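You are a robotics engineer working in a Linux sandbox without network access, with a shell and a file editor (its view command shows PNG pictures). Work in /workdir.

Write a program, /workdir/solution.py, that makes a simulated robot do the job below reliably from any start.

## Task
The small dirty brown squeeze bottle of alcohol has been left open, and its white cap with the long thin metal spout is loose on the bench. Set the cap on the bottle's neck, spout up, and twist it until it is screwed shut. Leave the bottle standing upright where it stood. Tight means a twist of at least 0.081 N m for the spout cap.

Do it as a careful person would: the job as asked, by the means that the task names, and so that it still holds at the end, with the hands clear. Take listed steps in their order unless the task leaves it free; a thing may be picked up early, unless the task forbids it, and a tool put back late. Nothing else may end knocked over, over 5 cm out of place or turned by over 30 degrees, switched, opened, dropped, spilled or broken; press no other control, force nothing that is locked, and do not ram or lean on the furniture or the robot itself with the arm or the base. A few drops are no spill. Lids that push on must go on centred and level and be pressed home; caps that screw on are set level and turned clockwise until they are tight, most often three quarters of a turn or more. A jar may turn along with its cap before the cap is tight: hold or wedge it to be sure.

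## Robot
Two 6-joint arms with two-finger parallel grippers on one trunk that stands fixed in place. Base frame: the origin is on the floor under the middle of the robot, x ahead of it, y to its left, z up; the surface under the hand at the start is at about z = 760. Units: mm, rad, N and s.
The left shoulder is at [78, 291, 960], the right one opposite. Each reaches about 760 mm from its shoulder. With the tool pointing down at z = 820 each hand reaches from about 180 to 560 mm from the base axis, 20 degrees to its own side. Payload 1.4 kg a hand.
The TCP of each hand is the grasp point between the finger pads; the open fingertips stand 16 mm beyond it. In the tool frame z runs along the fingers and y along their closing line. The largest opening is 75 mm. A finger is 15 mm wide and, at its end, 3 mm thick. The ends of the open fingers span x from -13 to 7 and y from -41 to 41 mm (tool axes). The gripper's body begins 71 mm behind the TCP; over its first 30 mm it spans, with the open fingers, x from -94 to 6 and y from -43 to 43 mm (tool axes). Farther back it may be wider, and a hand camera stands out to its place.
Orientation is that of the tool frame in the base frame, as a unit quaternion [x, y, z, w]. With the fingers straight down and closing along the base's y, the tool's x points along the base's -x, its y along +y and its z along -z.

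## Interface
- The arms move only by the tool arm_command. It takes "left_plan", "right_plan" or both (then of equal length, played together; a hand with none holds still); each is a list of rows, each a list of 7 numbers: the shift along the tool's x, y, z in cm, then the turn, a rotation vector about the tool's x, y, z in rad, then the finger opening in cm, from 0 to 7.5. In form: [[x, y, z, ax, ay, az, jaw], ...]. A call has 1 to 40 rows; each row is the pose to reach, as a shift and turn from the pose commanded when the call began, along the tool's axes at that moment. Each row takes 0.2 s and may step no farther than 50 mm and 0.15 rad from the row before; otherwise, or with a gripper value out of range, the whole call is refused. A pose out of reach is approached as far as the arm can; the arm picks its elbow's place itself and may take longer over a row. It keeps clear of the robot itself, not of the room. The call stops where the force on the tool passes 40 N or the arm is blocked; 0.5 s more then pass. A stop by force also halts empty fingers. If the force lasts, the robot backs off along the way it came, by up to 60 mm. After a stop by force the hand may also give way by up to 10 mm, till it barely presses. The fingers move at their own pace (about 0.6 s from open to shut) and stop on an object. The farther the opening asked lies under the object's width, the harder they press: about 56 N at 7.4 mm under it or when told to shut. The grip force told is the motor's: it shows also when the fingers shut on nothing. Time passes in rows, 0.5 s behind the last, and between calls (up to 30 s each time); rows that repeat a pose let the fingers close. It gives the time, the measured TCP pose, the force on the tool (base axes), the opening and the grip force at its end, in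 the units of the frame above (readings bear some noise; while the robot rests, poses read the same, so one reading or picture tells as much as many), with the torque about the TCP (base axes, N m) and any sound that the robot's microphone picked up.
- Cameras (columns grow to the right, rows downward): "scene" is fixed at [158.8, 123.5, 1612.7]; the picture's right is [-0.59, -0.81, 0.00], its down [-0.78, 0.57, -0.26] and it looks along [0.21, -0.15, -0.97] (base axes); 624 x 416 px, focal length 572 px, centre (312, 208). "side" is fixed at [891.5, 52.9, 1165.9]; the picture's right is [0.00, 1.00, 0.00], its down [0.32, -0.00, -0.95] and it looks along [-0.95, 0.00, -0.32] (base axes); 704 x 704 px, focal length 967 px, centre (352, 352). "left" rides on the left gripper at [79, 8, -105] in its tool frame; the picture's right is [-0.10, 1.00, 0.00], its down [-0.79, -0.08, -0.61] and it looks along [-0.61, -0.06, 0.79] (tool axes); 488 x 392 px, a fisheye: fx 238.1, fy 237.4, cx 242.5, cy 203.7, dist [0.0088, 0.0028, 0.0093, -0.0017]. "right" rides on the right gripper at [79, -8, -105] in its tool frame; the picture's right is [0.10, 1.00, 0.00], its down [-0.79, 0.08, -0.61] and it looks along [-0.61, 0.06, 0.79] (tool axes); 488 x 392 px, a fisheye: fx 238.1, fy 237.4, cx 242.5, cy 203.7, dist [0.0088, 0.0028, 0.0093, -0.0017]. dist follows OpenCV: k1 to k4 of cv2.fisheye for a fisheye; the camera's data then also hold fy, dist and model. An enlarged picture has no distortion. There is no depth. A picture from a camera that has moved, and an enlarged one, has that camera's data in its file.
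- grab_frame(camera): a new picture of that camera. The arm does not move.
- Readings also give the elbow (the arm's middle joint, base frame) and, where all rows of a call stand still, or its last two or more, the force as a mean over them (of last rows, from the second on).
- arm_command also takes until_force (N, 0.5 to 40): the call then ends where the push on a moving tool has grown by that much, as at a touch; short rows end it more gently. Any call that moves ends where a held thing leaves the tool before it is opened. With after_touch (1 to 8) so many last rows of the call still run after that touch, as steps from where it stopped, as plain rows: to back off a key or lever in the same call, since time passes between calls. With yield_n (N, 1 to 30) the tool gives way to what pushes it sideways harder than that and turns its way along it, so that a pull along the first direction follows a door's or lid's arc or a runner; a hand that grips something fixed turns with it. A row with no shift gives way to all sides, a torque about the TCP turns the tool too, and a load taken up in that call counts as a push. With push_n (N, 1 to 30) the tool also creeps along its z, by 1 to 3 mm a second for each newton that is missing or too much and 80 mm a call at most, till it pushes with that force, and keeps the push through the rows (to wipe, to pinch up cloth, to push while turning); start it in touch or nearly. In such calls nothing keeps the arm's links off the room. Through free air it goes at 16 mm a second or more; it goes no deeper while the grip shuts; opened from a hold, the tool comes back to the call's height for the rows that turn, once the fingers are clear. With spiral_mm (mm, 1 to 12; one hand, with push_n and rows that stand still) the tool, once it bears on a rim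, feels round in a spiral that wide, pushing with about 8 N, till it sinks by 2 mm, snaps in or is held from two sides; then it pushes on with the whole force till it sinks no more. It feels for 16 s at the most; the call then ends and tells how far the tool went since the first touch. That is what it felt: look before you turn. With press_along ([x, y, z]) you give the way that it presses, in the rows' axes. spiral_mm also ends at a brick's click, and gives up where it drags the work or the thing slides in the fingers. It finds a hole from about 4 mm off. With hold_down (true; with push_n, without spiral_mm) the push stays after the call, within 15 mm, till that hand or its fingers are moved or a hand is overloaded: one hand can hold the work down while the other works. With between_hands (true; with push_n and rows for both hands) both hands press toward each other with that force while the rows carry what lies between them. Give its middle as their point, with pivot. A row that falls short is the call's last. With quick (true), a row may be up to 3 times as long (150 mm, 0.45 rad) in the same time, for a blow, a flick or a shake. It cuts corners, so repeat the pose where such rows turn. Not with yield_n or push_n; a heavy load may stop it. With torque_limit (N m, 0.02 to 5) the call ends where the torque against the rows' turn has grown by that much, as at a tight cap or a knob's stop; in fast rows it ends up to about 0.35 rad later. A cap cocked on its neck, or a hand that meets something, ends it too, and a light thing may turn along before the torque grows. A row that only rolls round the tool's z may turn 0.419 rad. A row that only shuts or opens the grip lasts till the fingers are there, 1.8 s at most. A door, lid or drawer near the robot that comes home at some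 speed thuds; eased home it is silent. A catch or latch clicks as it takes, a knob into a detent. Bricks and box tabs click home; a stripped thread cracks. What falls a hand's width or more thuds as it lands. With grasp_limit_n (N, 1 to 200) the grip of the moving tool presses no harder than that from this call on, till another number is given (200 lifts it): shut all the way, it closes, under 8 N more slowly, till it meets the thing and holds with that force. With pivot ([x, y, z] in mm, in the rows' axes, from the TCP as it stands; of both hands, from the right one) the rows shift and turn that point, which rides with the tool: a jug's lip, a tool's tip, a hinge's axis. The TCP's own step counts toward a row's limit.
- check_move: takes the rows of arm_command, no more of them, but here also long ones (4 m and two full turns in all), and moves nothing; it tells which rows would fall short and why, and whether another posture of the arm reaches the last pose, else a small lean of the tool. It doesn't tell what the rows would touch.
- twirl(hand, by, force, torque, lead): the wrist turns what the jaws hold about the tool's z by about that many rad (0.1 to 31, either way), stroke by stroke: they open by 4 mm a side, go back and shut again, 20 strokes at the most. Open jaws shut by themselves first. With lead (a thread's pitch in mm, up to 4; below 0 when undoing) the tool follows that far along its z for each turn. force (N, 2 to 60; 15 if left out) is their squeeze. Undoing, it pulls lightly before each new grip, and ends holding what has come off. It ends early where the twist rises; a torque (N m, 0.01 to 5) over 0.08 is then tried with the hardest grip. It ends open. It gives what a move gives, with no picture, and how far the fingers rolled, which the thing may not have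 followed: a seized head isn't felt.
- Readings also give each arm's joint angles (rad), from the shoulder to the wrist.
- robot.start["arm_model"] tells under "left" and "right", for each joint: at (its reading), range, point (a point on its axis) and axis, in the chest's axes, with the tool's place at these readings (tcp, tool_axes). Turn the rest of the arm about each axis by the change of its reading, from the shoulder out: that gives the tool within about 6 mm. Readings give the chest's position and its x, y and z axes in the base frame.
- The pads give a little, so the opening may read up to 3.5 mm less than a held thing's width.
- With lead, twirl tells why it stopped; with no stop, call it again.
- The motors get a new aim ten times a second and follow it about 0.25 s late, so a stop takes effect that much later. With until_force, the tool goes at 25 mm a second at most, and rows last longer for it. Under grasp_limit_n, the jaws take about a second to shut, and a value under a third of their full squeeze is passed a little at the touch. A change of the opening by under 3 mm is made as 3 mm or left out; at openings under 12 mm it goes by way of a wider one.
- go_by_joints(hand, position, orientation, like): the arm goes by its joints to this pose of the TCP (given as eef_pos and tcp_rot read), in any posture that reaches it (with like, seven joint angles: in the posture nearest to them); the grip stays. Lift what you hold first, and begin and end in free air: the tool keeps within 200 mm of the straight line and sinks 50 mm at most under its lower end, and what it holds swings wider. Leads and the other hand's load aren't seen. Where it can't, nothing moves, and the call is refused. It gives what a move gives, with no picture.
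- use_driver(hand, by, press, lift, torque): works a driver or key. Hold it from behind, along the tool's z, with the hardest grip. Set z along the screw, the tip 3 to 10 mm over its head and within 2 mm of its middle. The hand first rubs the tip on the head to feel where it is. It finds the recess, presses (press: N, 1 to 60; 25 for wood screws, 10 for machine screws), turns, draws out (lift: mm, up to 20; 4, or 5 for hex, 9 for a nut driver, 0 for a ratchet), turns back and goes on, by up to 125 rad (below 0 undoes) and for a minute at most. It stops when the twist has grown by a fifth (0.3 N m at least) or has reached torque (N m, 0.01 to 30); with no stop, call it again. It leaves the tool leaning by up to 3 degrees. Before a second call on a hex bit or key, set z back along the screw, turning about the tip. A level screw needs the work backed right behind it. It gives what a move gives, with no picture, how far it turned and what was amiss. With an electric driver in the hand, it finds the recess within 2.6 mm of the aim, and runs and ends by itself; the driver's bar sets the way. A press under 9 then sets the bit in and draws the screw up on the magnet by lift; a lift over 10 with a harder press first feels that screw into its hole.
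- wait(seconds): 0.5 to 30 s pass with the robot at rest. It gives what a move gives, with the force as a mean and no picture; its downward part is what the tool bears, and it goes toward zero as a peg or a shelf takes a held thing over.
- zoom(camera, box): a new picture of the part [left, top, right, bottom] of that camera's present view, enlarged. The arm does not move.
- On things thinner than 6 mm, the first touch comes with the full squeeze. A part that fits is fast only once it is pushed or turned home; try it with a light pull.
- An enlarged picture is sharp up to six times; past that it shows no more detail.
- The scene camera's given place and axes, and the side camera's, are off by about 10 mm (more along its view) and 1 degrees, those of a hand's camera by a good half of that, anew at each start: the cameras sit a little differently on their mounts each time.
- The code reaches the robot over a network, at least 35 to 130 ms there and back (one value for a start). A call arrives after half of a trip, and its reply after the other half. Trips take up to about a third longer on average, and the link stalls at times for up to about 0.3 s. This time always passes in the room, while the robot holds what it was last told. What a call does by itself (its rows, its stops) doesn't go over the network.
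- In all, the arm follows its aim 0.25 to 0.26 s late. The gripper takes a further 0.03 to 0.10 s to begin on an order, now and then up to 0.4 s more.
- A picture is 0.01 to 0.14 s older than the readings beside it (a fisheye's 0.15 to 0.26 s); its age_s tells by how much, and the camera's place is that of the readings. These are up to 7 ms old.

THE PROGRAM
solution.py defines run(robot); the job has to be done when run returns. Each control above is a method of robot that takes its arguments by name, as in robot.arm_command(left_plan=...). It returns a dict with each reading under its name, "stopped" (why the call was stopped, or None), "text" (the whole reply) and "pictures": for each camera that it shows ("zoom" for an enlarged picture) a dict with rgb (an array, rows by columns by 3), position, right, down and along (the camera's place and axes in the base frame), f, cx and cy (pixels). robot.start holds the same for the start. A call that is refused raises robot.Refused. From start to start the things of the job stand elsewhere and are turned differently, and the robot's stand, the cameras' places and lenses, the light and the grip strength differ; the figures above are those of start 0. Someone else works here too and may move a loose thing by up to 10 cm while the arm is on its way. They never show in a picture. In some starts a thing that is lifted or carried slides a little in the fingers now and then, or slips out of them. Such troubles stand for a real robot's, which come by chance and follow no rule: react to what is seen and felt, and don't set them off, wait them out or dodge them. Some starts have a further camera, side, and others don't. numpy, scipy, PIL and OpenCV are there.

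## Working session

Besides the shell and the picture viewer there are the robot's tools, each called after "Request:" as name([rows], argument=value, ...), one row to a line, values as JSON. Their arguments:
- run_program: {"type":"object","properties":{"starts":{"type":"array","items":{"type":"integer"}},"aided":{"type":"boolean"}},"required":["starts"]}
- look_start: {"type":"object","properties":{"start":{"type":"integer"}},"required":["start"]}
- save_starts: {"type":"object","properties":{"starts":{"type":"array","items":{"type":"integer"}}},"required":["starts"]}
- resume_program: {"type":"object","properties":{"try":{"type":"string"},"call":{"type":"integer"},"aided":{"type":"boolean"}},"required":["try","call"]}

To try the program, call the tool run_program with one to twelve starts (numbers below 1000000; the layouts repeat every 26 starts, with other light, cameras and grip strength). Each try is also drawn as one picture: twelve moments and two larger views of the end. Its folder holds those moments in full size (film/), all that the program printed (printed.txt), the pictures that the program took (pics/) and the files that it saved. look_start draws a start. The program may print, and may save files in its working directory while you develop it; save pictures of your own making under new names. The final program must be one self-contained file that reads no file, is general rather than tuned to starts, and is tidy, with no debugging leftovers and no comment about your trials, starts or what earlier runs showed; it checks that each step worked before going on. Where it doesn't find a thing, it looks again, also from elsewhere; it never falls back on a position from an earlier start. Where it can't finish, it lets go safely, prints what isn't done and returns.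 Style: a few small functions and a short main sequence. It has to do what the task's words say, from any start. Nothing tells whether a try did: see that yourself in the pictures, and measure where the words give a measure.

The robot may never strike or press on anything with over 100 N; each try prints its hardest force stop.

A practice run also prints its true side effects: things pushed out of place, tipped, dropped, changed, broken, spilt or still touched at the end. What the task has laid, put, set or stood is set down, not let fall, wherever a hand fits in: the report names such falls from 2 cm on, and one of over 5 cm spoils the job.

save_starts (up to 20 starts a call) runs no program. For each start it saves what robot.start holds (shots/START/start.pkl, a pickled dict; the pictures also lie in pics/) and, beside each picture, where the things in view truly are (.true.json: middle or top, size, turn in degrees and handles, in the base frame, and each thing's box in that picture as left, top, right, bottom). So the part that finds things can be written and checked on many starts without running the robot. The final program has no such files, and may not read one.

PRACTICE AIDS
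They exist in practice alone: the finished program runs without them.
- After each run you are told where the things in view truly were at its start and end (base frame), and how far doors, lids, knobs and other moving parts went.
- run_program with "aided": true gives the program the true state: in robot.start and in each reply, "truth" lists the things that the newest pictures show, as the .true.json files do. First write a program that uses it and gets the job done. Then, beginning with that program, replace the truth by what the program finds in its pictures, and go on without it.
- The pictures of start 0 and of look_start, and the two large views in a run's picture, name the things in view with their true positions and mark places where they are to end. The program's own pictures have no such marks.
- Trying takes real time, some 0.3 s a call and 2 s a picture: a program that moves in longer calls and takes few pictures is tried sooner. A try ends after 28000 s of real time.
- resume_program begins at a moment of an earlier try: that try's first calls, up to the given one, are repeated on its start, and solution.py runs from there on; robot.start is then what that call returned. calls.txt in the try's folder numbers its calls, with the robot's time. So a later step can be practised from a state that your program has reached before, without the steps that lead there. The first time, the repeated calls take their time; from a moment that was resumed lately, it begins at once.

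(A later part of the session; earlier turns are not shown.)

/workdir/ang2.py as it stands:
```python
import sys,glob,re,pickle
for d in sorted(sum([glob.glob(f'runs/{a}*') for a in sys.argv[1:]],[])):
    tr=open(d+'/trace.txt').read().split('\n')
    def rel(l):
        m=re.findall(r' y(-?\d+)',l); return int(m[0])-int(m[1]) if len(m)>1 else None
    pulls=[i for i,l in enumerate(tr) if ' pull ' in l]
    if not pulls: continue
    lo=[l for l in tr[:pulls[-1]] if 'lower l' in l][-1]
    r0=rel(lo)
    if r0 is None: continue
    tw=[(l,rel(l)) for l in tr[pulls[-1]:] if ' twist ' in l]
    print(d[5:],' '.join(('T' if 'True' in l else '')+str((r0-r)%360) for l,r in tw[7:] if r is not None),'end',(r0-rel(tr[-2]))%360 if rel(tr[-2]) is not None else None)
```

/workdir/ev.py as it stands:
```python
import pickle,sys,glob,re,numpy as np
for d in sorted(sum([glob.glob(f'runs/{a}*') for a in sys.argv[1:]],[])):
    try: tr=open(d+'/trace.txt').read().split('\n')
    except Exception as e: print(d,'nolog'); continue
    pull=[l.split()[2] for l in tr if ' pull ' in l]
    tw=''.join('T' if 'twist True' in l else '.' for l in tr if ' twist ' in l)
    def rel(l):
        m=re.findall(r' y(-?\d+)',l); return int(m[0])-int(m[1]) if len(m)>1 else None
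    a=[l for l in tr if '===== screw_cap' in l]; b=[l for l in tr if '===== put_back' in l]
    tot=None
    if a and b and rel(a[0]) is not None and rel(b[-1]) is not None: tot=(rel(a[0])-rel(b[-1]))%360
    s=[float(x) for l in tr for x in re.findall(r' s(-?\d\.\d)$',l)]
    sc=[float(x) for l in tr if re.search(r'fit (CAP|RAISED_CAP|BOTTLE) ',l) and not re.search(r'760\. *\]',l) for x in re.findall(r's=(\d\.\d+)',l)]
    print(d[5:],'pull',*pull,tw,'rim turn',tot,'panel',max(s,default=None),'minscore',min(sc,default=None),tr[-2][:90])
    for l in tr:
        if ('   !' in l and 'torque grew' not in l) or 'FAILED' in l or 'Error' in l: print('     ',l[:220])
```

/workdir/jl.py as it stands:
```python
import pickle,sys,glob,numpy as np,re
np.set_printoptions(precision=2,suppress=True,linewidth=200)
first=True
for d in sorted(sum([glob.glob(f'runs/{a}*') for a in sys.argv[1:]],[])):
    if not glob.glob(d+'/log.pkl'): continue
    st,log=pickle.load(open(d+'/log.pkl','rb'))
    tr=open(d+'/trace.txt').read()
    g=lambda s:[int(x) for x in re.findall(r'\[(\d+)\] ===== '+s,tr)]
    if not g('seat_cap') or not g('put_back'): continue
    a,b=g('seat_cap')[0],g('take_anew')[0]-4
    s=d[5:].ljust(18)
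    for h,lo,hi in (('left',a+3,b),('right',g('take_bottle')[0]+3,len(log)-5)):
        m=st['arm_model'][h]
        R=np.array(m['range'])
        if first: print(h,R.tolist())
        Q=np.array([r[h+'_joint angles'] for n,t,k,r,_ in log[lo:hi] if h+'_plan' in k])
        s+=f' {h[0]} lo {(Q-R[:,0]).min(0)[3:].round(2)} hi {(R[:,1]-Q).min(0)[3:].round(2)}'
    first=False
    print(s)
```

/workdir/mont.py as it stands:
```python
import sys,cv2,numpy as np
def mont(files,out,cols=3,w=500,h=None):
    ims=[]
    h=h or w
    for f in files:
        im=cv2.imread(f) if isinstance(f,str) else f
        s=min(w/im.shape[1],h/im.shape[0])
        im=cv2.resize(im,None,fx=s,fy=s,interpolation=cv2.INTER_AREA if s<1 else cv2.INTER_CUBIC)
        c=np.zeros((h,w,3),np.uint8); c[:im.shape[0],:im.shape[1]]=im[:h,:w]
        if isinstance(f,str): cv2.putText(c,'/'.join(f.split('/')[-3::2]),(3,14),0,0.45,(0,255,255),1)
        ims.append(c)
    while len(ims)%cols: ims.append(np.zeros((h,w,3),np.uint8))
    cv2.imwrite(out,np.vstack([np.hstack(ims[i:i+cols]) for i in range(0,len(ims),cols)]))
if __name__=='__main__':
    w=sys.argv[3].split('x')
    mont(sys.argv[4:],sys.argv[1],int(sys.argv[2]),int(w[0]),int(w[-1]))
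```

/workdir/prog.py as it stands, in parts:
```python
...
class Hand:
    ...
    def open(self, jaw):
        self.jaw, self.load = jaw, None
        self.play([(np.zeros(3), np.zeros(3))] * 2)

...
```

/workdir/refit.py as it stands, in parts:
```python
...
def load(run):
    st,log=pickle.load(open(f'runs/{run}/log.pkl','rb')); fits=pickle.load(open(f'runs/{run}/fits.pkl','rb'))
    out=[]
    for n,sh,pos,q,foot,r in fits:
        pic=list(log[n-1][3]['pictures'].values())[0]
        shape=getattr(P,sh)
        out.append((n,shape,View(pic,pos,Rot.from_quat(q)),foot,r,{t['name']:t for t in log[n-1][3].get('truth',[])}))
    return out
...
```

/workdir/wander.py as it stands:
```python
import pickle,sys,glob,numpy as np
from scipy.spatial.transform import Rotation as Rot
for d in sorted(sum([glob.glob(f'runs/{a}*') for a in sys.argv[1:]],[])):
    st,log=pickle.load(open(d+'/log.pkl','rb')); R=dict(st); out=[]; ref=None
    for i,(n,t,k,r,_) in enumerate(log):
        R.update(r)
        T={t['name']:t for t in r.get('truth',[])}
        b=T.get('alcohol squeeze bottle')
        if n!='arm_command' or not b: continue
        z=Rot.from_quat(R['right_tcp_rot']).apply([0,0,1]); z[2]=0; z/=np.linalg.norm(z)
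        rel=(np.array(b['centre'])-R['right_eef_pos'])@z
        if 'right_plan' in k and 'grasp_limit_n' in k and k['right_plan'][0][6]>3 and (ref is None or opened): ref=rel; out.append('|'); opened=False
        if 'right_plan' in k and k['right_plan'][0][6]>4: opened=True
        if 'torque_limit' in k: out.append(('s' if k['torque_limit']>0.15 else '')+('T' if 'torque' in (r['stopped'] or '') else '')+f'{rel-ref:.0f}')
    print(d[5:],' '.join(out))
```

```bash
cd /workdir; python3 ev.py 058; python3 ang2.py 058; python3 wander.py 058; python3 jl.py 058 | tail -6; grep -h " pull " runs/058*/trace.txt | cut -c1-150; grep -h -A1 "== seat_cap" runs/058*/trace.txt | grep fit | cut -c1-150; python3 - <<'E'
import pickle,cv2,numpy as np,glob
from mont import mont
ims=[]
for d in sorted(glob.glob('runs/058*')):
    st,log=pickle.load(open(f'{d}/log.pkl','rb'))
    z=[l[3]['pictures']['zoom']['rgb'][...,::-1].copy() for l in log[90:] if l[1]=='zleft']
    ims+=[z[-7],z[-5],z[-3],z[-1]]
mont(ims,'v/a.png',8,190)
E
```

```text
058_start18 pull True .........TTTT rim turn 240 panel 2.3 minscore 0.52 [251] end | cap 496,-226,844 y160 t0 bot 496,-226,760 y-29 t0 s-0.0 real 526
058_start39 pull True .........TTTT rim turn 240 panel -0.0 minscore 0.51 [242] end | cap 481,-55,844 y164 t0 bot 481,-55,760 y-72 t0 s-0.0 real 459
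058_start55 pull True .........TT....TT rim turn 242 panel 2.2 minscore 0.47 [301] end | cap 464,-69,844 y139 t0 bot 464,-69,760 y165 t0 s-0.0 real 609
      [300]    ! ['right hand out of reach, approached as far as the arm can: row 12 (row 12: joint 4 at its end (1 is at the shoulder); short by 31.'] | cap 464,-69,844 y139 t0 bot 464,-69,760 y165 t0 s-0.0
058_start555019 pull True .........TTTT rim turn 245 panel 0.9 minscore 0.53 [253] end | cap 448,-126,844 y154 t0 bot 448,-126,760 y-52 t0 s-0.0 real 508
058_start81 pull True .........TT...TT rim turn 243 panel 2.1 minscore 0.49 [291] end | cap 460,-65,844 y146 t0 bot 460,-65,760 y168 t0 s-0.0 real 621
      [290]    ! ['right hand out of reach, approached as far as the arm can: row 10 (row 10: joint 4 at its end (1 is at the shoulder); short by 20.'] | cap 460,-65,844 y146 t0 bot 460,-65,760 y168 t0 s-0.0
058_start94 pull True .........TTTT rim turn 242 panel 2.3 minscore 0.5 [255] end | cap 448,-71,844 y176 t0 bot 448,-71,760 y167 t0 s-0.0 real 519
058_start18 261 T262 T264 T270 T270 end 270
058_start39 257 T262 T264 T270 T270 end 270
058_start55 253 T261 T263 271 270 271 271 T270 T270 end 270
058_start555019 261 T265 T270 T271 T271 end 271
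058_start81 259 T263 T264 265 265 266 T271 T270 end 270
058_start94 258 T263 T265 T270 T270 end 271
058_start18 | | 0 1 2 2 2 1 2 1 T1 T1 sT1 sT1 |
058_start39 | | 0 1 1 1 1 1 1 1 T1 T1 sT-0 sT0 |
058_start55 | | -0 0 1 1 1 1 1 1 T1 T1 s1 s0 s1 | s-2 sT-2 sT-2 |
058_start555019 | | -1 -1 0 0 0 0 -0 -0 T0 T1 sT0 sT1 |
058_start81 | | 1 1 1 2 2 2 2 2 T3 T2 s2 s2 s1 | sT-0 sT-0 |
058_start94 | | 0 1 0 0 0 1 1 0 T-0 T0 sT-1 sT-1 |
058_start18        l lo [1.17 2.32 1.11 3.19] hi [1.3  0.22 1.92 0.37] r lo [1.2  2.13 0.55 3.7 ] hi [1.33 0.7  2.42 0.38]
058_start39        l lo [1.2  2.29 1.1  3.2 ] hi [1.3  0.28 1.93 0.36] r lo [1.05 2.23 0.58 3.7 ] hi [1.68 0.62 2.43 0.39]
058_start55        l lo [1.44 2.12 1.08 3.27] hi [1.1  0.46 1.94 0.26] r lo [0.72 2.42 0.54 3.64] hi [1.75 0.35 2.43 0.41]
058_start555019    l lo [1.02 2.43 1.07 3.18] hi [1.41 0.11 1.97 0.37] r lo [1.28 1.99 0.62 3.65] hi [1.23 0.82 2.39 0.34]
058_start81        l lo [1.44 2.12 1.09 3.27] hi [1.08 0.44 1.94 0.26] r lo [0.56 2.53 0.55 3.56] hi [1.86 0.21 2.42 0.49]
058_start94        l lo [1.1  2.35 1.12 3.21] hi [1.34 0.16 1.91 0.35] r lo [1.38 2.01 0.62 3.62] hi [1.36 0.86 2.39 0.44]
[120] pull True 0.2/0.0 0.6/0.0 0.8/0.0 1.0/0.0 1.5/0.0 2.4/1.1 3.9/2.4 3.6/2.3 3.4/2.2 2.2/0.6 1.0/0.4 | cap 399,64,847 y71 t2 bot 400,66,760 y1 t1 s
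[113] pull True 0.2/0.0 0.7/0.0 0.9/0.0 1.1/0.0 1.7/0.5 3.3/2.0 3.0/1.9 2.5/1.8 1.2/0.3 0.7/-0.1 | cap 410,68,847 y62 t1 bot 411,70,760 y-54 t1 s-0.0
[119] pull True 0.5/0.0 0.8/0.0 1.2/0.2 2.2/0.8 3.5/1.9 3.0/1.9 2.5/1.9 2.0/1.2 0.3/-0.1 | cap 402,81,847 y78 t1 bot 402,80,760 y-139 t1 s1.3
[123] pull True 0.2/0.0 0.8/0.0 1.1/0.1 1.6/0.7 3.2/1.8 3.0/1.5 1.4/0.5 0.6/0.0 | cap 403,57,847 y72 t1 bot 405,58,760 y-19 t1 s0.8
[120] pull True 0.4/0.0 0.8/0.0 1.5/-0.4 2.4/0.8 3.7/1.4 6.5/4.3 6.1/4.4 5.9/4.4 4.8/3.3 2.8/1.6 0.6/-0.2 | cap 400,81,847 y78 t0 bot 400,81,760 y-142
[124] pull True 0.4/0.0 0.5/0.0 0.9/0.0 1.3/0.0 1.8/0.3 2.2/0.7 2.7/1.1 4.9/3.5 4.7/3.5 4.5/3.4 3.4/2.2 1.4/0.3 1.1/0.2 0.9/0.2 | cap 391,50,847 y73 t
[78] fit RAISED_CAP [389.4 149.3 772.8] d=[ 0.3  0.1 -1. ] s=0.58 | cap 391,160,776 y113 t1 bot 398,64,760 y3 t0 s1.9
[72] fit RAISED_CAP [402.7 151.1 772.8] d=[-0.9 -0.3 -0.7] s=0.55 | cap 400,168,774 y104 t1 bot 409,68,760 y-55 t0 s-0.0
[79] fit RAISED_CAP [410.5 192.  769.6] d=[-1.3  0.1  0.3] s=0.61 | cap 386,169,774 y118 t3 bot 401,80,760 y-141 t0 s1.3
[85] fit RAISED_CAP [385.9 147.  772.9] d=[-0.4 -0.7 -1. ] s=0.56 | cap 389,157,775 y108 t1 bot 403,57,760 y-18 t1 s0.9
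[78] fit RAISED_CAP [392.5 199.8 767.5] d=[-0.6 -0.3 -0.3] s=0.54 | cap 389,170,774 y120 t3 bot 398,80,760 y-143 t0 s1.5
[79] fit RAISED_CAP [377.3 141.8 773.4] d=[ 0.5  0.  -1. ] s=0.54 | cap 382,154,776 y114 t2 bot 389,49,760 y-179 t0 s2.2
```

View /workdir/v/a.png

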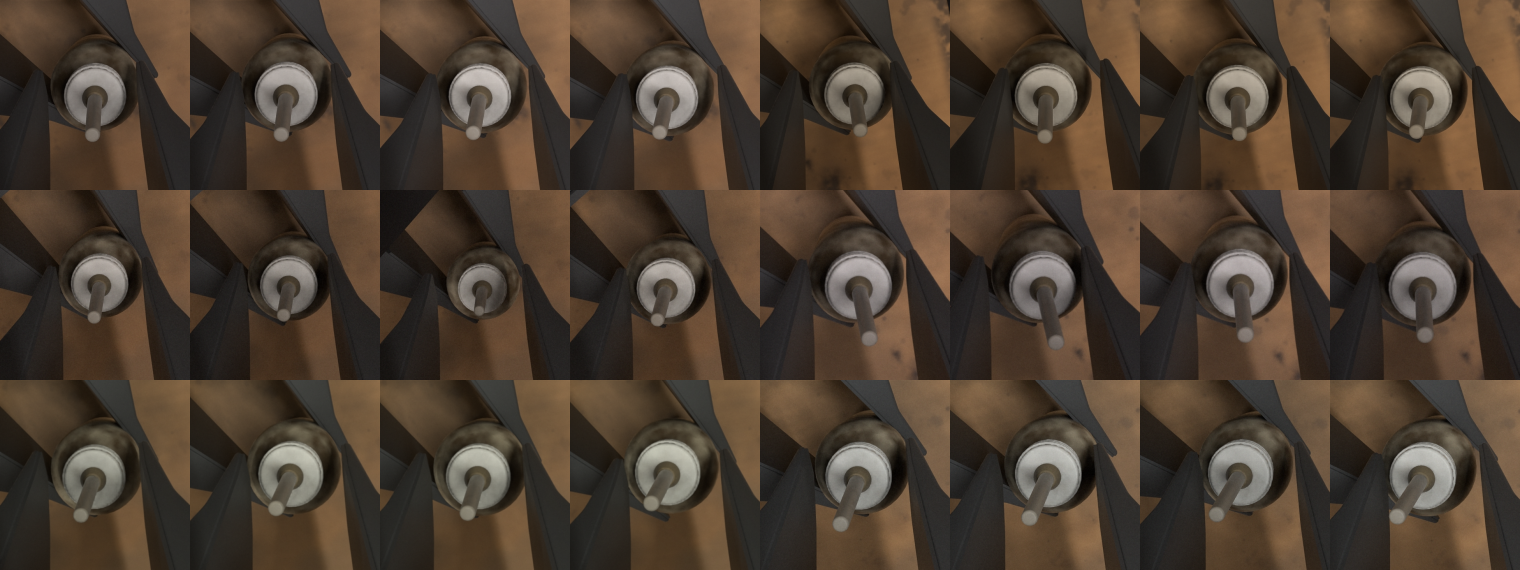

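Request:
run_program(starts=[9,38,49,61,92,99,46,60,1049,63,24,7], aided=true)

```text
start 9: the program ran to its end; ended at 363 s after 271 calls; force stops 0; side effects: none; picture: runs/059_start9/film.png
truly, at the start (base frame, mm): alcohol squeeze bottle middle [445.0, -101.0, 802.0], turned 179.0 degrees; bottle side middle [431.0, -101.0, 797.0], slid to -0.0 (shut 0.0, open 5.0); spout cap middle [360.0, -40.0, 782.0], turned 90.0 degrees; three-wing screwdriver middle [547.0, 72.0, 822.0], turned 90.0 degrees; flat screwdriver middle [547.0, 48.0, 822.0], turned 90.0 degrees; star screwdriver middle [547.0, 24.0, 822.0], turned 90.0 degrees; screwdriver rack middle [545.0, 35.0, 794.0], turned 90.0 degrees; bottle cap middle [610.0, 165.0, 872.0], turned 30.0 degrees; customer phone middle [582.0, -158.0, 764.0], turned 88.0 degrees; customer phone middle [585.0, -245.0, 764.0], turned 92.0 degrees; replacement battery middle [585.0, -70.0, 762.0], turned 93.0 degrees; alcohol refill bottle middle [610.0, 165.0, 817.0], turned 30.0 degrees; bit case lid middle [582.0, -365.0, 780.0], turned to -0.0 degrees (shut 0.0, open 110.0); bottle cap middle [640.0, 245.0, 892.0], turned 30.0 degrees; bit case middle [580.0, -365.0, 769.0], turned 90.0 degrees; parts tray middle [640.0, 55.0, 767.0], turned 90.0 degrees
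truly, at the end (base frame, mm): alcohol squeeze bottle middle [446.0, -101.0, 802.0], turned 159.0 degrees; spout cap middle [446.0, -101.0, 867.0], turned 151.0 degrees; bottle side middle [433.0, -96.0, 797.0], slid to -0.0 (shut 0.0, open 5.0); soldering iron middle [555.0, 333.0, 798.0], turned 90.0 degrees; iron rest middle [555.0, 360.0, 781.0], turned 90.0 degrees; bit case lid middle [582.0, -365.0, 780.0], turned to -0.0 degrees (shut 0.0, open 110.0); bit case middle [580.0, -365.0, 769.0], turned 90.0 degrees; solder reel middle [560.0, -470.0, 774.0], turned 110.0 degrees; bottle cap middle [640.0, 245.0, 892.0], turned 30.0 degrees; customer phone middle [585.0, -245.0, 764.0], turned 92.0 degrees; bottle cap middle [610.0, 165.0, 872.0], turned 30.0 degrees; three-wing screwdriver middle [547.0, 72.0, 822.0], turned 90.0 degrees; distilled water bottle middle [640.0, 245.0, 827.0], turned 30.0 degrees; alcohol refill bottle middle [610.0, 165.0, 817.0], turned 30.0 degrees; soldering dial middle [647.0, 451.0, 844.0], turned to 0.0 degrees (shut 0.0, open 180.0); customer phone middle [582.0, -158.0, 764.0], turned 88.0 degrees
truly, parts that move: bottle side slides from 0 (shut) to 5 (open) mm: -0 at the start, -0 to 2.7 on the way, -0 at the end; bit case lid turns from 0 (shut) to 110 (open) degrees: -0 at the start, -0 to -0 on the way, -0 at the end; soldering dial turns from 0 (shut) to 180 (open) degrees: 0 at the start, 0 to 0 on the way, 0 at the end
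Done: the cap is screwed tight and the bottle stands where it stood.

start 38: the program ran to its end; ended at 400 s after 300 calls; force stops 0; side effects: none; picture: runs/059_start38/film.png
truly, at the start (base frame, mm): alcohol squeeze bottle middle [418.0, 23.0, 802.0], turned -131.0 degrees; spout cap middle [360.0, 60.0, 782.0], turned 90.0 degrees; bottle side middle [409.0, 12.0, 797.0], slid to -0.0 (shut 0.0, open 5.0); three-wing screwdriver middle [547.0, 172.0, 822.0], turned 90.0 degrees; flat screwdriver middle [547.0, 148.0, 822.0], turned 90.0 degrees; star screwdriver middle [547.0, 124.0, 822.0], turned 90.0 degrees; screwdriver rack middle [545.0, 135.0, 794.0], turned 90.0 degrees; bottle cap middle [610.0, 265.0, 872.0], turned 30.0 degrees; alcohol refill bottle middle [610.0, 265.0, 817.0], turned 30.0 degrees; replacement battery middle [585.0, 30.0, 762.0], turned 93.0 degrees; bottle cap middle [640.0, 345.0, 892.0], turned 30.0 degrees; customer phone middle [582.0, -58.0, 764.0], turned 88.0 degrees; parts tray middle [640.0, 155.0, 767.0], turned 90.0 degrees; customer phone middle [585.0, -145.0, 764.0], turned 92.0 degrees; distilled water bottle middle [640.0, 345.0, 827.0], turned 30.0 degrees; bit case lid middle [581.0, -265.0, 780.0], turned to -0.0 degrees (shut 0.0, open 110.0)
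truly, at the end (base frame, mm): alcohol squeeze bottle middle [420.0, 21.0, 802.0], turned -180.0 degrees; three-wing screwdriver middle [547.0, 172.0, 822.0], turned 90.0 degrees; soldering iron middle [555.0, 433.0, 798.0], turned 90.0 degrees; bottle cap middle [610.0, 265.0, 872.0], turned 30.0 degrees; flat screwdriver middle [547.0, 148.0, 822.0], turned 90.0 degrees; spout cap middle [420.0, 21.0, 867.0], turned 127.0 degrees; iron rest middle [555.0, 460.0, 781.0], turned 90.0 degrees; solder reel middle [560.0, -370.0, 774.0], turned 110.0 degrees; star screwdriver middle [547.0, 124.0, 822.0], turned 90.0 degrees; bottle cap middle [640.0, 345.0, 892.0], turned 30.0 degrees; alcohol refill bottle middle [610.0, 265.0, 817.0], turned 30.0 degrees; bottle side middle [406.0, 21.0, 797.0], slid to -0.0 (shut 0.0, open 5.0); screwdriver rack middle [545.0, 135.0, 794.0], turned 90.0 degrees; bit case lid middle [581.0, -265.0, 780.0], turned to -0.0 degrees (shut 0.0, open 110.0); bit case middle [580.0, -265.0, 769.0], turned 90.0 degrees; distilled water bottle middle [640.0, 345.0, 827.0], turned 30.0 degrees
truly, parts that move: bottle side slides from 0 (shut) to 5 (open) mm: -0 at the start, -0 to 2.8 on the way, -0 at the end; bit case lid turns from 0 (shut) to 110 (open) degrees: -0 at the start, -0 to -0 on the way, -0 at the end
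Done: the cap is screwed tight and the bottle stands where it stood.

start 49: the program ran to its end; ended at 343 s after 259 calls; force stops 0; side effects: none; picture: runs/059_start49/film.png
truly, at the start (base frame, mm): alcohol squeeze bottle middle [448.0, -132.0, 802.0], turned -44.0 degrees; bottle side middle [458.0, -142.0, 797.0], slid to -0.0 (shut 0.0, open 5.0); spout cap middle [410.0, 10.0, 782.0], turned 90.0 degrees; star screwdriver middle [597.0, 74.0, 822.0], turned 90.0 degrees; flat screwdriver middle [597.0, 98.0, 822.0], turned 90.0 degrees; three-wing screwdriver middle [597.0, 122.0, 822.0], turned 90.0 degrees; bit case lid middle [631.0, -315.0, 780.0], turned to -0.0 degrees (shut 0.0, open 110.0); screwdriver rack middle [595.0, 85.0, 794.0], turned 90.0 degrees; customer phone middle [635.0, -195.0, 764.0], turned 92.0 degrees; bit case middle [630.0, -315.0, 769.0], turned 90.0 degrees; solder reel middle [610.0, -420.0, 774.0], turned 110.0 degrees; customer phone middle [632.0, -108.0, 764.0], turned 88.0 degrees; jar lid middle [725.0, -290.0, 832.0], turned 100.0 degrees; replacement battery middle [635.0, -20.0, 762.0], turned 93.0 degrees
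truly, at the end (base frame, mm): alcohol squeeze bottle middle [449.0, -131.0, 802.0], turned -55.0 degrees; spout cap middle [449.0, -131.0, 867.0], turned 153.0 degrees; bottle side middle [457.0, -142.0, 797.0], slid to -0.0 (shut 0.0, open 5.0); iron rest middle [605.0, 410.0, 781.0], turned 90.0 degrees; solder reel middle [610.0, -420.0, 774.0], turned 110.0 degrees; three-wing screwdriver middle [597.0, 122.0, 822.0], turned 90.0 degrees; bit case lid middle [631.0, -315.0, 780.0], turned to -0.0 degrees (shut 0.0, open 110.0); bottle cap middle [660.0, 215.0, 872.0], turned 30.0 degrees; bit case middle [630.0, -315.0, 769.0], turned 90.0 degrees; bottle cap middle [690.0, 295.0, 892.0], turned 30.0 degrees
truly, parts that move: bottle side slides from 0 (shut) to 5 (open) mm: -0 at the start, -0 to 0.8 on the way, -0 at the end; bit case lid turns from 0 (shut) to 110 (open) degrees: -0 at the start, -0 to -0 on the way, -0 at the end
Done: the cap is screwed tight and the bottle stands where it stood.

start 61: the program ran to its end; ended at 411 s after 305 calls; force stops 0; side effects: none; picture: runs/059_start61/film.png
truly, at the start (base frame, mm): alcohol squeeze bottle middle [445.0, -101.0, 802.0], turned 179.0 degrees; bottle side middle [431.0, -101.0, 797.0], slid to -0.0 (shut 0.0, open 5.0); spout cap middle [360.0, -40.0, 782.0], turned 90.0 degrees; three-wing screwdriver middle [547.0, 72.0, 822.0], turned 90.0 degrees; flat screwdriver middle [547.0, 48.0, 822.0], turned 90.0 degrees; star screwdriver middle [547.0, 24.0, 822.0], turned 90.0 degrees; customer phone middle [585.0, -245.0, 764.0], turned 92.0 degrees; bit case lid middle [581.0, -365.0, 780.0], turned to -0.0 degrees (shut 0.0, open 110.0); customer phone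 middle [582.0, -158.0, 764.0], turned 88.0 degrees; screwdriver rack middle [545.0, 35.0, 794.0], turned 90.0 degrees; bit case middle [580.0, -365.0, 769.0], turned 90.0 degrees; bottle cap middle [610.0, 165.0, 872.0], turned 30.0 degrees; replacement battery middle [585.0, -70.0, 762.0], turned 93.0 degrees; jar lid middle [675.0, -340.0, 832.0], turned 100.0 degrees; solder reel middle [560.0, -470.0, 774.0], turned 110.0 degrees; alcohol refill bottle middle [610.0, 165.0, 817.0], turned 30.0 degrees
truly, at the end (base frame, mm): alcohol squeeze bottle middle [446.0, -103.0, 802.0], turned 161.0 degrees; spout cap middle [446.0, -103.0, 867.0], turned 154.0 degrees; soldering iron middle [555.0, 333.0, 798.0], turned 90.0 degrees; bottle side middle [433.0, -98.0, 797.0], slid to -0.0 (shut 0.0, open 5.0); iron rest middle [555.0, 360.0, 781.0], turned 90.0 degrees; bit case lid middle [581.0, -365.0, 780.0], turned to -0.0 degrees (shut 0.0, open 110.0); solder reel middle [560.0, -470.0, 774.0], turned 110.0 degrees; bit case middle [580.0, -365.0, 769.0], turned 90.0 degrees; bottle cap middle [610.0, 165.0, 872.0], turned 30.0 degrees; bottle cap middle [640.0, 245.0, 892.0], turned 30.0 degrees; three-wing screwdriver middle [547.0, 72.0, 822.0], turned 90.0 degrees; customer phone middle [585.0, -245.0, 764.0], turned 92.0 degrees; alcohol refill bottle middle [610.0, 165.0, 817.0], turned 30.0 degrees; distilled water bottle middle [640.0, 245.0, 827.0], turned 30.0 degrees; flat screwdriver middle [547.0, 48.0, 822.0], turned 90.0 degrees; soldering dial middle [647.0, 451.0, 844.0], turned to 0.0 degrees (shut 0.0, open 180.0)
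truly, parts that move: bottle side slides from 0 (shut) to 5 (open) mm: -0 at the start, -0 to 2.3 on the way, -0 at the end; bit case lid turns from 0 (shut) to 110 (open) degrees: -0 at the start, -0 to -0 on the way, -0 at the end; soldering dial turns from 0 (shut) to 180 (open) degrees: 0 at the start, 0 to 0 on the way, 0 at the end
Done: the cap is screwed tight and the bottle stands where it stood.

start 92: the program ran to its end; ended at 320 s after 237 calls; force stops 0; side effects: none; picture: runs/059_start92/film.png
truly, at the start (base frame, mm): alcohol squeeze bottle middle [433.0, -57.0, 802.0], turned 177.0 degrees; bottle side middle [419.0, -56.0, 797.0], slid to -0.0 (shut 0.0, open 5.0); spout cap middle [360.0, -40.0, 782.0], turned 90.0 degrees; flat screwdriver middle [547.0, 48.0, 822.0], turned 90.0 degrees; three-wing screwdriver middle [547.0, 72.0, 822.0], turned 90.0 degrees; star screwdriver middle [547.0, 24.0, 822.0], turned 90.0 degrees; screwdriver rack middle [545.0, 35.0, 794.0], turned 90.0 degrees; customer phone middle [582.0, -158.0, 764.0], turned 88.0 degrees; replacement battery middle [585.0, -70.0, 762.0], turned 93.0 degrees; bottle cap middle [610.0, 165.0, 872.0], turned 30.0 degrees; customer phone middle [585.0, -245.0, 764.0], turned 92.0 degrees; alcohol refill bottle middle [610.0, 165.0, 817.0], turned 30.0 degrees; bit case lid middle [582.0, -365.0, 780.0], turned to -0.0 degrees (shut 0.0, open 110.0); bit case middle [580.0, -365.0, 769.0], turned 90.0 degrees; bottle cap middle [640.0, 245.0, 892.0], turned 30.0 degrees; parts tray middle [640.0, 55.0, 767.0], turned 90.0 degrees
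truly, at the end (base frame, mm): alcohol squeeze bottle middle [433.0, -58.0, 802.0], turned 165.0 degrees; soldering iron middle [555.0, 333.0, 798.0], turned 90.0 degrees; spout cap middle [433.0, -58.0, 867.0], turned 164.0 degrees; iron rest middle [555.0, 360.0, 781.0], turned 90.0 degrees; bottle side middle [420.0, -54.0, 797.0], slid to -0.0 (shut 0.0, open 5.0); bit case lid middle [582.0, -365.0, 780.0], turned to -0.0 degrees (shut 0.0, open 110.0); bit case middle [580.0, -365.0, 769.0], turned 90.0 degrees; solder reel middle [560.0, -470.0, 774.0], turned 110.0 degrees; bottle cap middle [640.0, 245.0, 892.0], turned 30.0 degrees; customer phone middle [585.0, -245.0, 764.0], turned 92.0 degrees; bottle cap middle [610.0, 165.0, 872.0], turned 30.0 degrees; soldering dial middle [647.0, 451.0, 844.0], turned to 0.0 degrees (shut 0.0, open 180.0); three-wing screwdriver middle [547.0, 72.0, 822.0], turned 90.0 degrees; distilled water bottle middle [640.0, 245.0, 827.0], turned 30.0 degrees; alcohol refill bottle middle [610.0, 165.0, 817.0], turned 30.0 degrees; customer phone middle [582.0, -158.0, 764.0], turned 88.0 degrees
truly, parts that move: bottle side slides from 0 (shut) to 5 (open) mm: -0 at the start, -0 to 2.3 on the way, -0 at the end; bit case lid turns from 0 (shut) to 110 (open) degrees: -0 at the start, -0 to -0 on the way, -0 at the end; soldering dial turns from 0 (shut) to 180 (open) degrees: 0 at the start, 0 to 0 on the way, 0 at the end
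Done: the cap is screwed tight and the bottle stands where it stood.

start 99: the program ran to its end; ended at 302 s after 230 calls; force stops 0; side effects: none; picture: runs/059_start99/film.png
truly, at the start (base frame, mm): alcohol squeeze bottle middle [378.0, -40.0, 802.0], turned -20.0 degrees; bottle side middle [392.0, -45.0, 797.0], slid to -0.0 (shut 0.0, open 5.0); spout cap middle [360.0, 60.0, 782.0], turned 90.0 degrees; flat screwdriver middle [547.0, 148.0, 822.0], turned 90.0 degrees; three-wing screwdriver middle [547.0, 172.0, 822.0], turned 90.0 degrees; star screwdriver middle [547.0, 124.0, 822.0], turned 90.0 degrees; screwdriver rack middle [545.0, 135.0, 794.0], turned 90.0 degrees; bottle cap middle [610.0, 265.0, 872.0], turned 30.0 degrees; customer phone middle [585.0, -145.0, 764.0], turned 92.0 degrees; customer phone middle [582.0, -58.0, 764.0], turned 88.0 degrees; bit case lid middle [582.0, -265.0, 780.0], turned to -0.0 degrees (shut 0.0, open 110.0); alcohol refill bottle middle [610.0, 265.0, 817.0], turned 30.0 degrees; bit case middle [580.0, -265.0, 769.0], turned 90.0 degrees; replacement battery middle [585.0, 30.0, 762.0], turned 93.0 degrees; bottle cap middle [640.0, 345.0, 892.0], turned 30.0 degrees; solder reel middle [560.0, -370.0, 774.0], turned 110.0 degrees
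truly, at the end (base frame, mm): alcohol squeeze bottle middle [374.0, -37.0, 802.0], turned -7.0 degrees; spout cap middle [374.0, -37.0, 867.0], turned -174.0 degrees; bottle side middle [388.0, -39.0, 797.0], slid to -0.0 (shut 0.0, open 5.0); solder reel middle [560.0, -370.0, 774.0], turned 110.0 degrees; bit case lid middle [582.0, -265.0, 780.0], turned to -0.0 degrees (shut 0.0, open 110.0); soldering iron middle [555.0, 433.0, 798.0], turned 90.0 degrees; three-wing screwdriver middle [547.0, 172.0, 822.0], turned 90.0 degrees; bit case middle [580.0, -265.0, 769.0], turned 90.0 degrees; bottle cap middle [610.0, 265.0, 872.0], turned 30.0 degrees; flat screwdriver middle [547.0, 148.0, 822.0], turned 90.0 degrees; iron rest middle [555.0, 460.0, 781.0], turned 90.0 degrees; star screwdriver middle [547.0, 124.0, 822.0], turned 90.0 degrees; bottle cap middle [640.0, 345.0, 892.0], turned 30.0 degrees; alcohol refill bottle middle [610.0, 265.0, 817.0], turned 30.0 degrees; screwdriver rack middle [545.0, 135.0, 794.0], turned 90.0 degrees; customer phone middle [585.0, -145.0, 764.0], turned 92.0 degrees
truly, parts that move: bottle side slides from 0 (shut) to 5 (open) mm: -0 at the start, -0 to 1.6 on the way, -0 at the end; bit case lid turns from 0 (shut) to 110 (open) degrees: -0 at the start, -0 to -0 on the way, -0 at the end
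Done: the cap is screwed tight and the bottle stands where it stood.

start 46: the program ran to its end; ended at 428 s after 298 calls; force stops 0; side effects: none; picture: runs/059_start46/film.png
truly, at the start (base frame, mm): alcohol squeeze bottle middle [436.0, -95.0, 802.0], turned 96.0 degrees; spout cap middle [410.0, 60.0, 782.0], turned 90.0 degrees; bottle side middle [434.0, -81.0, 797.0], slid to -0.0 (shut 0.0, open 5.0); star screwdriver middle [597.0, 124.0, 822.0], turned 90.0 degrees; flat screwdriver middle [597.0, 148.0, 822.0], turned 90.0 degrees; three-wing screwdriver middle [597.0, 172.0, 822.0], turned 90.0 degrees; screwdriver rack middle [595.0, 135.0, 794.0], turned 90.0 degrees; replacement battery middle [635.0, 30.0, 762.0], turned 93.0 degrees
truly, at the end (base frame, mm): alcohol squeeze bottle middle [437.0, -93.0, 802.0], turned 88.0 degrees; spout cap middle [437.0, -93.0, 867.0], turned 149.0 degrees; bottle side middle [437.0, -79.0, 797.0], slid to -0.0 (shut 0.0, open 5.0); three-wing screwdriver middle [597.0, 172.0, 822.0], turned 90.0 degrees; flat screwdriver middle [597.0, 148.0, 822.0], turned 90.0 degrees; solder reel middle [610.0, -370.0, 774.0], turned 110.0 degrees; star screwdriver middle [597.0, 124.0, 822.0], turned 90.0 degrees; soldering iron middle [605.0, 433.0, 798.0], turned 90.0 degrees; bottle cap middle [660.0, 265.0, 872.0], turned 30.0 degrees; screwdriver rack middle [595.0, 135.0, 794.0], turned 90.0 degrees; bit case lid middle [631.0, -265.0, 780.0], turned to -0.0 degrees (shut 0.0, open 110.0); iron rest middle [605.0, 460.0, 781.0], turned 90.0 degrees; bit case middle [630.0, -265.0, 769.0], turned 90.0 degrees; alcohol refill bottle middle [660.0, 265.0, 817.0], turned 30.0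 degrees; bottle cap middle [690.0, 345.0, 892.0], turned 30.0 degrees
truly, parts that move: bottle side slides from 0 (shut) to 5 (open) mm: -0 at the start, -0 to -0 on the way, -0 at the end; bit case lid turns from 0 (shut) to 110 (open) degrees: -0 at the start, -0 to -0 on the way, -0 at the end
Done: the cap is screwed tight and the bottle stands where it stood.

start 60: the program ran to its end; ended at 322 s after 252 calls; force stops 0; side effects: none; picture: runs/059_start60/film.png
truly, at the start (base frame, mm): alcohol squeeze bottle middle [413.0, -67.0, 802.0], turned -50.0 degrees; bottle side middle [422.0, -78.0, 797.0], slid to -0.0 (shut 0.0, open 5.0); spout cap middle [360.0, -40.0, 782.0], turned 90.0 degrees; three-wing screwdriver middle [547.0, 72.0, 822.0], turned 90.0 degrees; flat screwdriver middle [547.0, 48.0, 822.0], turned 90.0 degrees; star screwdriver middle [547.0, 24.0, 822.0], turned 90.0 degrees; customer phone middle [585.0, -245.0, 764.0], turned 92.0 degrees; customer phone middle [582.0, -158.0, 764.0], turned 88.0 degrees; screwdriver rack middle [545.0, 35.0, 794.0], turned 90.0 degrees; bit case lid middle [581.0, -365.0, 780.0], turned to -0.0 degrees (shut 0.0, open 110.0); bit case middle [580.0, -365.0, 769.0], turned 90.0 degrees; replacement battery middle [585.0, -70.0, 762.0], turned 93.0 degrees; bottle cap middle [610.0, 165.0, 872.0], turned 30.0 degrees; alcohol refill bottle middle [610.0, 165.0, 817.0], turned 30.0 degrees; solder reel middle [560.0, -470.0, 774.0], turned 110.0 degrees; bottle cap middle [640.0, 245.0, 892.0], turned 30.0 degrees
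truly, at the end (base frame, mm): alcohol squeeze bottle middle [410.0, -67.0, 802.0], turned -46.0 degrees; spout cap middle [410.0, -67.0, 867.0], turned 174.0 degrees; soldering iron middle [555.0, 333.0, 798.0], turned 90.0 degrees; bottle side middle [420.0, -77.0, 797.0], slid to -0.0 (shut 0.0, open 5.0); iron rest middle [555.0, 360.0, 781.0], turned 90.0 degrees; bit case lid middle [581.0, -365.0, 780.0], turned to -0.0 degrees (shut 0.0, open 110.0); bit case middle [580.0, -365.0, 769.0], turned 90.0 degrees; solder reel middle [560.0, -470.0, 774.0], turned 110.0 degrees; bottle cap middle [640.0, 245.0, 892.0], turned 30.0 degrees; bottle cap middle [610.0, 165.0, 872.0], turned 30.0 degrees; customer phone middle [585.0, -245.0, 764.0], turned 92.0 degrees; three-wing screwdriver middle [547.0, 72.0, 822.0], turned 90.0 degrees; soldering iron cord middle [554.0, 542.0, 764.0]; distilled water bottle middle [640.0, 245.0, 827.0], turned 30.0 degrees; soldering dial middle [647.0, 451.0, 844.0], turned to 0.0 degrees (shut 0.0, open 180.0); alcohol refill bottle middle [610.0, 165.0, 817.0], turned 30.0 degrees
truly, parts that move: bottle side slides from 0 (shut) to 5 (open) mm: -0 at the start, -0 to -0 on the way, -0 at the end; bit case lid turns from 0 (shut) to 110 (open) degrees: -0 at the start, -0 to -0 on the way, -0 at the end; soldering dial turns from 0 (shut) to 180 (open) degrees: 0 at the start, 0 to 0 on the way, 0 at the end
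Done: the cap is screwed tight and the bottle stands where it stood.

start 1049: the program ran to its end; ended at 437 s after 308 calls; force stops 0; side effects: none; picture: runs/059_start1049/film.png
truly, at the start (base frame, mm): alcohol squeeze bottle middle [445.0, -101.0, 802.0], turned 179.0 degrees; spout cap middle [360.0, -40.0, 782.0], turned 90.0 degrees; bottle side middle [431.0, -101.0, 797.0], slid to -0.0 (shut 0.0, open 5.0); three-wing screwdriver middle [547.0, 72.0, 822.0], turned 90.0 degrees; flat screwdriver middle [547.0, 48.0, 822.0], turned 90.0 degrees; star screwdriver middle [547.0, 24.0, 822.0], turned 90.0 degrees; screwdriver rack middle [545.0, 35.0, 794.0], turned 90.0 degrees; bottle cap middle [610.0, 165.0, 872.0], turned 30.0 degrees; customer phone middle [585.0, -245.0, 764.0], turned 92.0 degrees; bit case lid middle [581.0, -365.0, 780.0], turned to -0.0 degrees (shut 0.0, open 110.0); customer phone middle [582.0, -158.0, 764.0], turned 88.0 degrees; bit case middle [580.0, -365.0, 769.0], turned 90.0 degrees; alcohol refill bottle middle [610.0, 165.0, 817.0], turned 30.0 degrees; bottle cap middle [640.0, 245.0, 892.0], turned 30.0 degrees; solder reel middle [560.0, -470.0, 774.0], turned 110.0 degrees; replacement battery middle [585.0, -70.0, 762.0], turned 93.0 degrees
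truly, at the end (base frame, mm): alcohol squeeze bottle middle [446.0, -102.0, 802.0], turned 167.0 degrees; spout cap middle [446.0, -102.0, 867.0], turned 157.0 degrees; bottle side middle [432.0, -98.0, 797.0], slid to -0.0 (shut 0.0, open 5.0); soldering iron middle [555.0, 333.0, 798.0], turned 90.0 degrees; iron rest middle [555.0, 360.0, 781.0], turned 90.0 degrees; bit case lid middle [581.0, -365.0, 780.0], turned to -0.0 degrees (shut 0.0, open 110.0); bit case middle [580.0, -365.0, 769.0], turned 90.0 degrees; customer phone middle [585.0, -245.0, 764.0], turned 92.0 degrees; solder reel middle [560.0, -470.0, 774.0], turned 110.0 degrees; bottle cap middle [640.0, 245.0, 892.0], turned 30.0 degrees; bottle cap middle [610.0, 165.0, 872.0], turned 30.0 degrees; soldering iron cord middle [554.0, 542.0, 764.0]; customer phone middle [583.0, -158.0, 764.0], turned 88.0 degrees; three-wing screwdriver middle [547.0, 72.0, 822.0], turned 90.0 degrees; soldering dial middle [647.0, 451.0, 844.0], turned to 0.0 degrees (shut 0.0, open 180.0); distilled water bottle middle [640.0, 245.0, 827.0], turned 30.0 degrees
truly, parts that move: bottle side slides from 0 (shut) to 5 (open) mm: -0 at the start, -0 to 2.9 on the way, -0 at the end; bit case lid turns from 0 (shut) to 110 (open) degrees: -0 at the start, -0 to -0 on the way, -0 at the end; soldering dial turns from 0 (shut) to 180 (open) degrees: 0 at the start, 0 to 0 on the way, 0 at the end
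Done: the cap is screwed tight and the bottle stands where it stood.

start 63: the program ran to its end; ended at 409 s after 300 calls; force stops 0; side effects: none; picture: runs/059_start63/film.png
truly, at the start (base frame, mm): alcohol squeeze bottle middle [441.0, -57.0, 802.0], turned 178.0 degrees; bottle side middle [427.0, -56.0, 797.0], slid to -0.0 (shut 0.0, open 5.0); spout cap middle [410.0, 60.0, 782.0], turned 90.0 degrees; star screwdriver middle [597.0, 124.0, 822.0], turned 90.0 degrees; flat screwdriver middle [597.0, 148.0, 822.0], turned 90.0 degrees; three-wing screwdriver middle [597.0, 172.0, 822.0], turned 90.0 degrees; screwdriver rack middle [595.0, 135.0, 794.0], turned 90.0 degrees; customer phone middle [635.0, -145.0, 764.0], turned 92.0 degrees; bit case lid middle [632.0, -265.0, 780.0], turned to -0.0 degrees (shut 0.0, open 110.0); customer phone middle [632.0, -58.0, 764.0], turned 88.0 degrees; bit case middle [630.0, -265.0, 769.0], turned 90.0 degrees; solder reel middle [610.0, -370.0, 774.0], turned 110.0 degrees; replacement battery middle [635.0, 30.0, 762.0], turned 93.0 degrees
truly, at the end (base frame, mm): alcohol squeeze bottle middle [443.0, -61.0, 802.0], turned 165.0 degrees; spout cap middle [443.0, -61.0, 867.0], turned 142.0 degrees; bottle side middle [430.0, -57.0, 797.0], slid to -0.0 (shut 0.0, open 5.0); three-wing screwdriver middle [597.0, 172.0, 822.0], turned 90.0 degrees; flat screwdriver middle [597.0, 148.0, 822.0], turned 90.0 degrees; solder reel middle [610.0, -370.0, 774.0], turned 110.0 degrees; bottle cap middle [660.0, 265.0, 872.0], turned 30.0 degrees; screwdriver rack middle [595.0, 135.0, 794.0], turned 90.0 degrees; bit case lid middle [632.0, -265.0, 780.0], turned to -0.0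 degrees (shut 0.0, open 110.0); bottle cap middle [690.0, 345.0, 892.0], turned 30.0 degrees; bit case middle [630.0, -265.0, 769.0], turned 90.0 degrees; alcohol refill bottle middle [660.0, 265.0, 817.0], turned 30.0 degrees
truly, parts that move: bottle side slides from 0 (shut) to 5 (open) mm: -0 at the start, -0 to 2 on the way, -0 at the end; bit case lid turns from 0 (shut) to 110 (open) degrees: -0 at the start, -0 to -0 on the way, -0 at the end
Done: the cap is screwed tight and the bottle stands where it stood.

start 24: the program ran to its end; ended at 342 s after 248 calls; force stops 0; side effects: none; picture: runs/059_start24/film.png
truly, at the start (base frame, mm): alcohol squeeze bottle middle [404.0, -156.0, 802.0], turned 98.0 degrees; spout cap middle [360.0, -40.0, 782.0], turned 90.0 degrees; bottle side middle [402.0, -142.0, 797.0], slid to -0.0 (shut 0.0, open 5.0); star screwdriver middle [547.0, 24.0, 822.0], turned 90.0 degrees; flat screwdriver middle [547.0, 48.0, 822.0], turned 90.0 degrees; three-wing screwdriver middle [547.0, 72.0, 822.0], turned 90.0 degrees; screwdriver rack middle [545.0, 35.0, 794.0], turned 90.0 degrees; customer phone middle [585.0, -245.0, 764.0], turned 92.0 degrees; bit case lid middle [581.0, -365.0, 780.0], turned to -0.0 degrees (shut 0.0, open 110.0); customer phone middle [582.0, -158.0, 764.0], turned 88.0 degrees; bottle cap middle [610.0, 165.0, 872.0], turned 30.0 degrees; bit case middle [580.0, -365.0, 769.0], turned 90.0 degrees; replacement battery middle [585.0, -70.0, 762.0], turned 93.0 degrees; alcohol refill bottle middle [610.0, 165.0, 817.0], turned 30.0 degrees; solder reel middle [560.0, -470.0, 774.0], turned 110.0 degrees; jar lid middle [675.0, -340.0, 832.0], turned 100.0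 degrees
truly, at the end (base frame, mm): alcohol squeeze bottle middle [404.0, -155.0, 802.0], turned 105.0 degrees; spout cap middle [404.0, -155.0, 867.0], turned 176.0 degrees; bottle side middle [400.0, -141.0, 797.0], slid to -0.0 (shut 0.0, open 5.0); iron rest middle [555.0, 360.0, 781.0], turned 90.0 degrees; bit case lid middle [581.0, -365.0, 780.0], turned to -0.0 degrees (shut 0.0, open 110.0); solder reel middle [560.0, -470.0, 774.0], turned 110.0 degrees; bottle cap middle [640.0, 245.0, 892.0], turned 30.0 degrees; bottle cap middle [610.0, 165.0, 872.0], turned 30.0 degrees; bit case middle [580.0, -365.0, 769.0], turned 90.0 degrees; three-wing screwdriver middle [547.0, 72.0, 822.0], turned 90.0 degrees; customer phone middle [585.0, -245.0, 764.0], turned 92.0 degrees; flat screwdriver middle [547.0, 48.0, 822.0], turned 90.0 degrees; alcohol refill bottle middle [610.0, 165.0, 817.0], turned 30.0 degrees; distilled water bottle middle [640.0, 245.0, 827.0], turned 30.0 degrees; soldering dial middle [647.0, 451.0, 844.0], turned to 0.0 degrees (shut 0.0, open 180.0); star screwdriver middle [547.0, 24.0, 822.0], turned 90.0 degrees
truly, parts that move: bottle side slides from 0 (shut) to 5 (open) mm: -0 at the start, -0 to -0 on the way, -0 at the end; bit case lid turns from 0 (shut) to 110 (open) degrees: -0 at the start, -0 to -0 on the way, -0 at the end; soldering dial turns from 0 (shut) to 180 (open) degrees: 0 at the start, 0 to 0 on the way, 0 at the end
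Done: the cap is screwed tight and the bottle stands where it stood.

start 7: the program ran to its end; ended at 355 s after 255 calls; force stops 0; side effects: none; picture: runs/059_start7/film.png
truly, at the start (base frame, mm): alcohol squeeze bottle middle [510.0, -193.0, 802.0], turned 71.0 degrees; spout cap middle [410.0, -40.0, 782.0], turned 90.0 degrees; bottle side middle [515.0, -179.0, 797.0], slid to -0.0 (shut 0.0, open 5.0); flat screwdriver middle [597.0, 48.0, 822.0], turned 90.0 degrees; star screwdriver middle [597.0, 24.0, 822.0], turned 90.0 degrees; three-wing screwdriver middle [597.0, 72.0, 822.0], turned 90.0 degrees; screwdriver rack middle [595.0, 35.0, 794.0], turned 90.0 degrees; bit case lid middle [631.0, -365.0, 780.0], turned to -0.0 degrees (shut 0.0, open 110.0); customer phone middle [635.0, -245.0, 764.0], turned 92.0 degrees; bottle cap middle [660.0, 165.0, 872.0], turned 30.0 degrees; bit case middle [630.0, -365.0, 769.0], turned 90.0 degrees; customer phone middle [632.0, -158.0, 764.0], turned 88.0 degrees; solder reel middle [610.0, -470.0, 774.0], turned 110.0 degrees; replacement battery middle [635.0, -70.0, 762.0], turned 93.0 degrees; alcohol refill bottle middle [660.0, 165.0, 817.0], turned 30.0 degrees
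truly, at the end (base frame, mm): alcohol squeeze bottle middle [511.0, -194.0, 802.0], turned 71.0 degrees; spout cap middle [511.0, -194.0, 867.0], turned 157.0 degrees; bottle side middle [515.0, -180.0, 797.0], slid to -0.0 (shut 0.0, open 5.0); soldering iron middle [605.0, 333.0, 798.0], turned 90.0 degrees; iron rest middle [605.0, 360.0, 781.0], turned 90.0 degrees; bit case lid middle [631.0, -365.0, 780.0], turned to -0.0 degrees (shut 0.0, open 110.0); bit case middle [630.0, -365.0, 769.0], turned 90.0 degrees; solder reel middle [610.0, -470.0, 774.0], turned 110.0 degrees
truly, parts that move: bottle side slides from 0 (shut) to 5 (open) mm: -0 at the start, -0 to -0 on the way, -0 at the end; bit case lid turns from 0 (shut) to 110 (open) degrees: -0 at the start, -0 to -0 on the way, -0 at the end
Done: the cap is screwed tight and the bottle stands where it stood.
```

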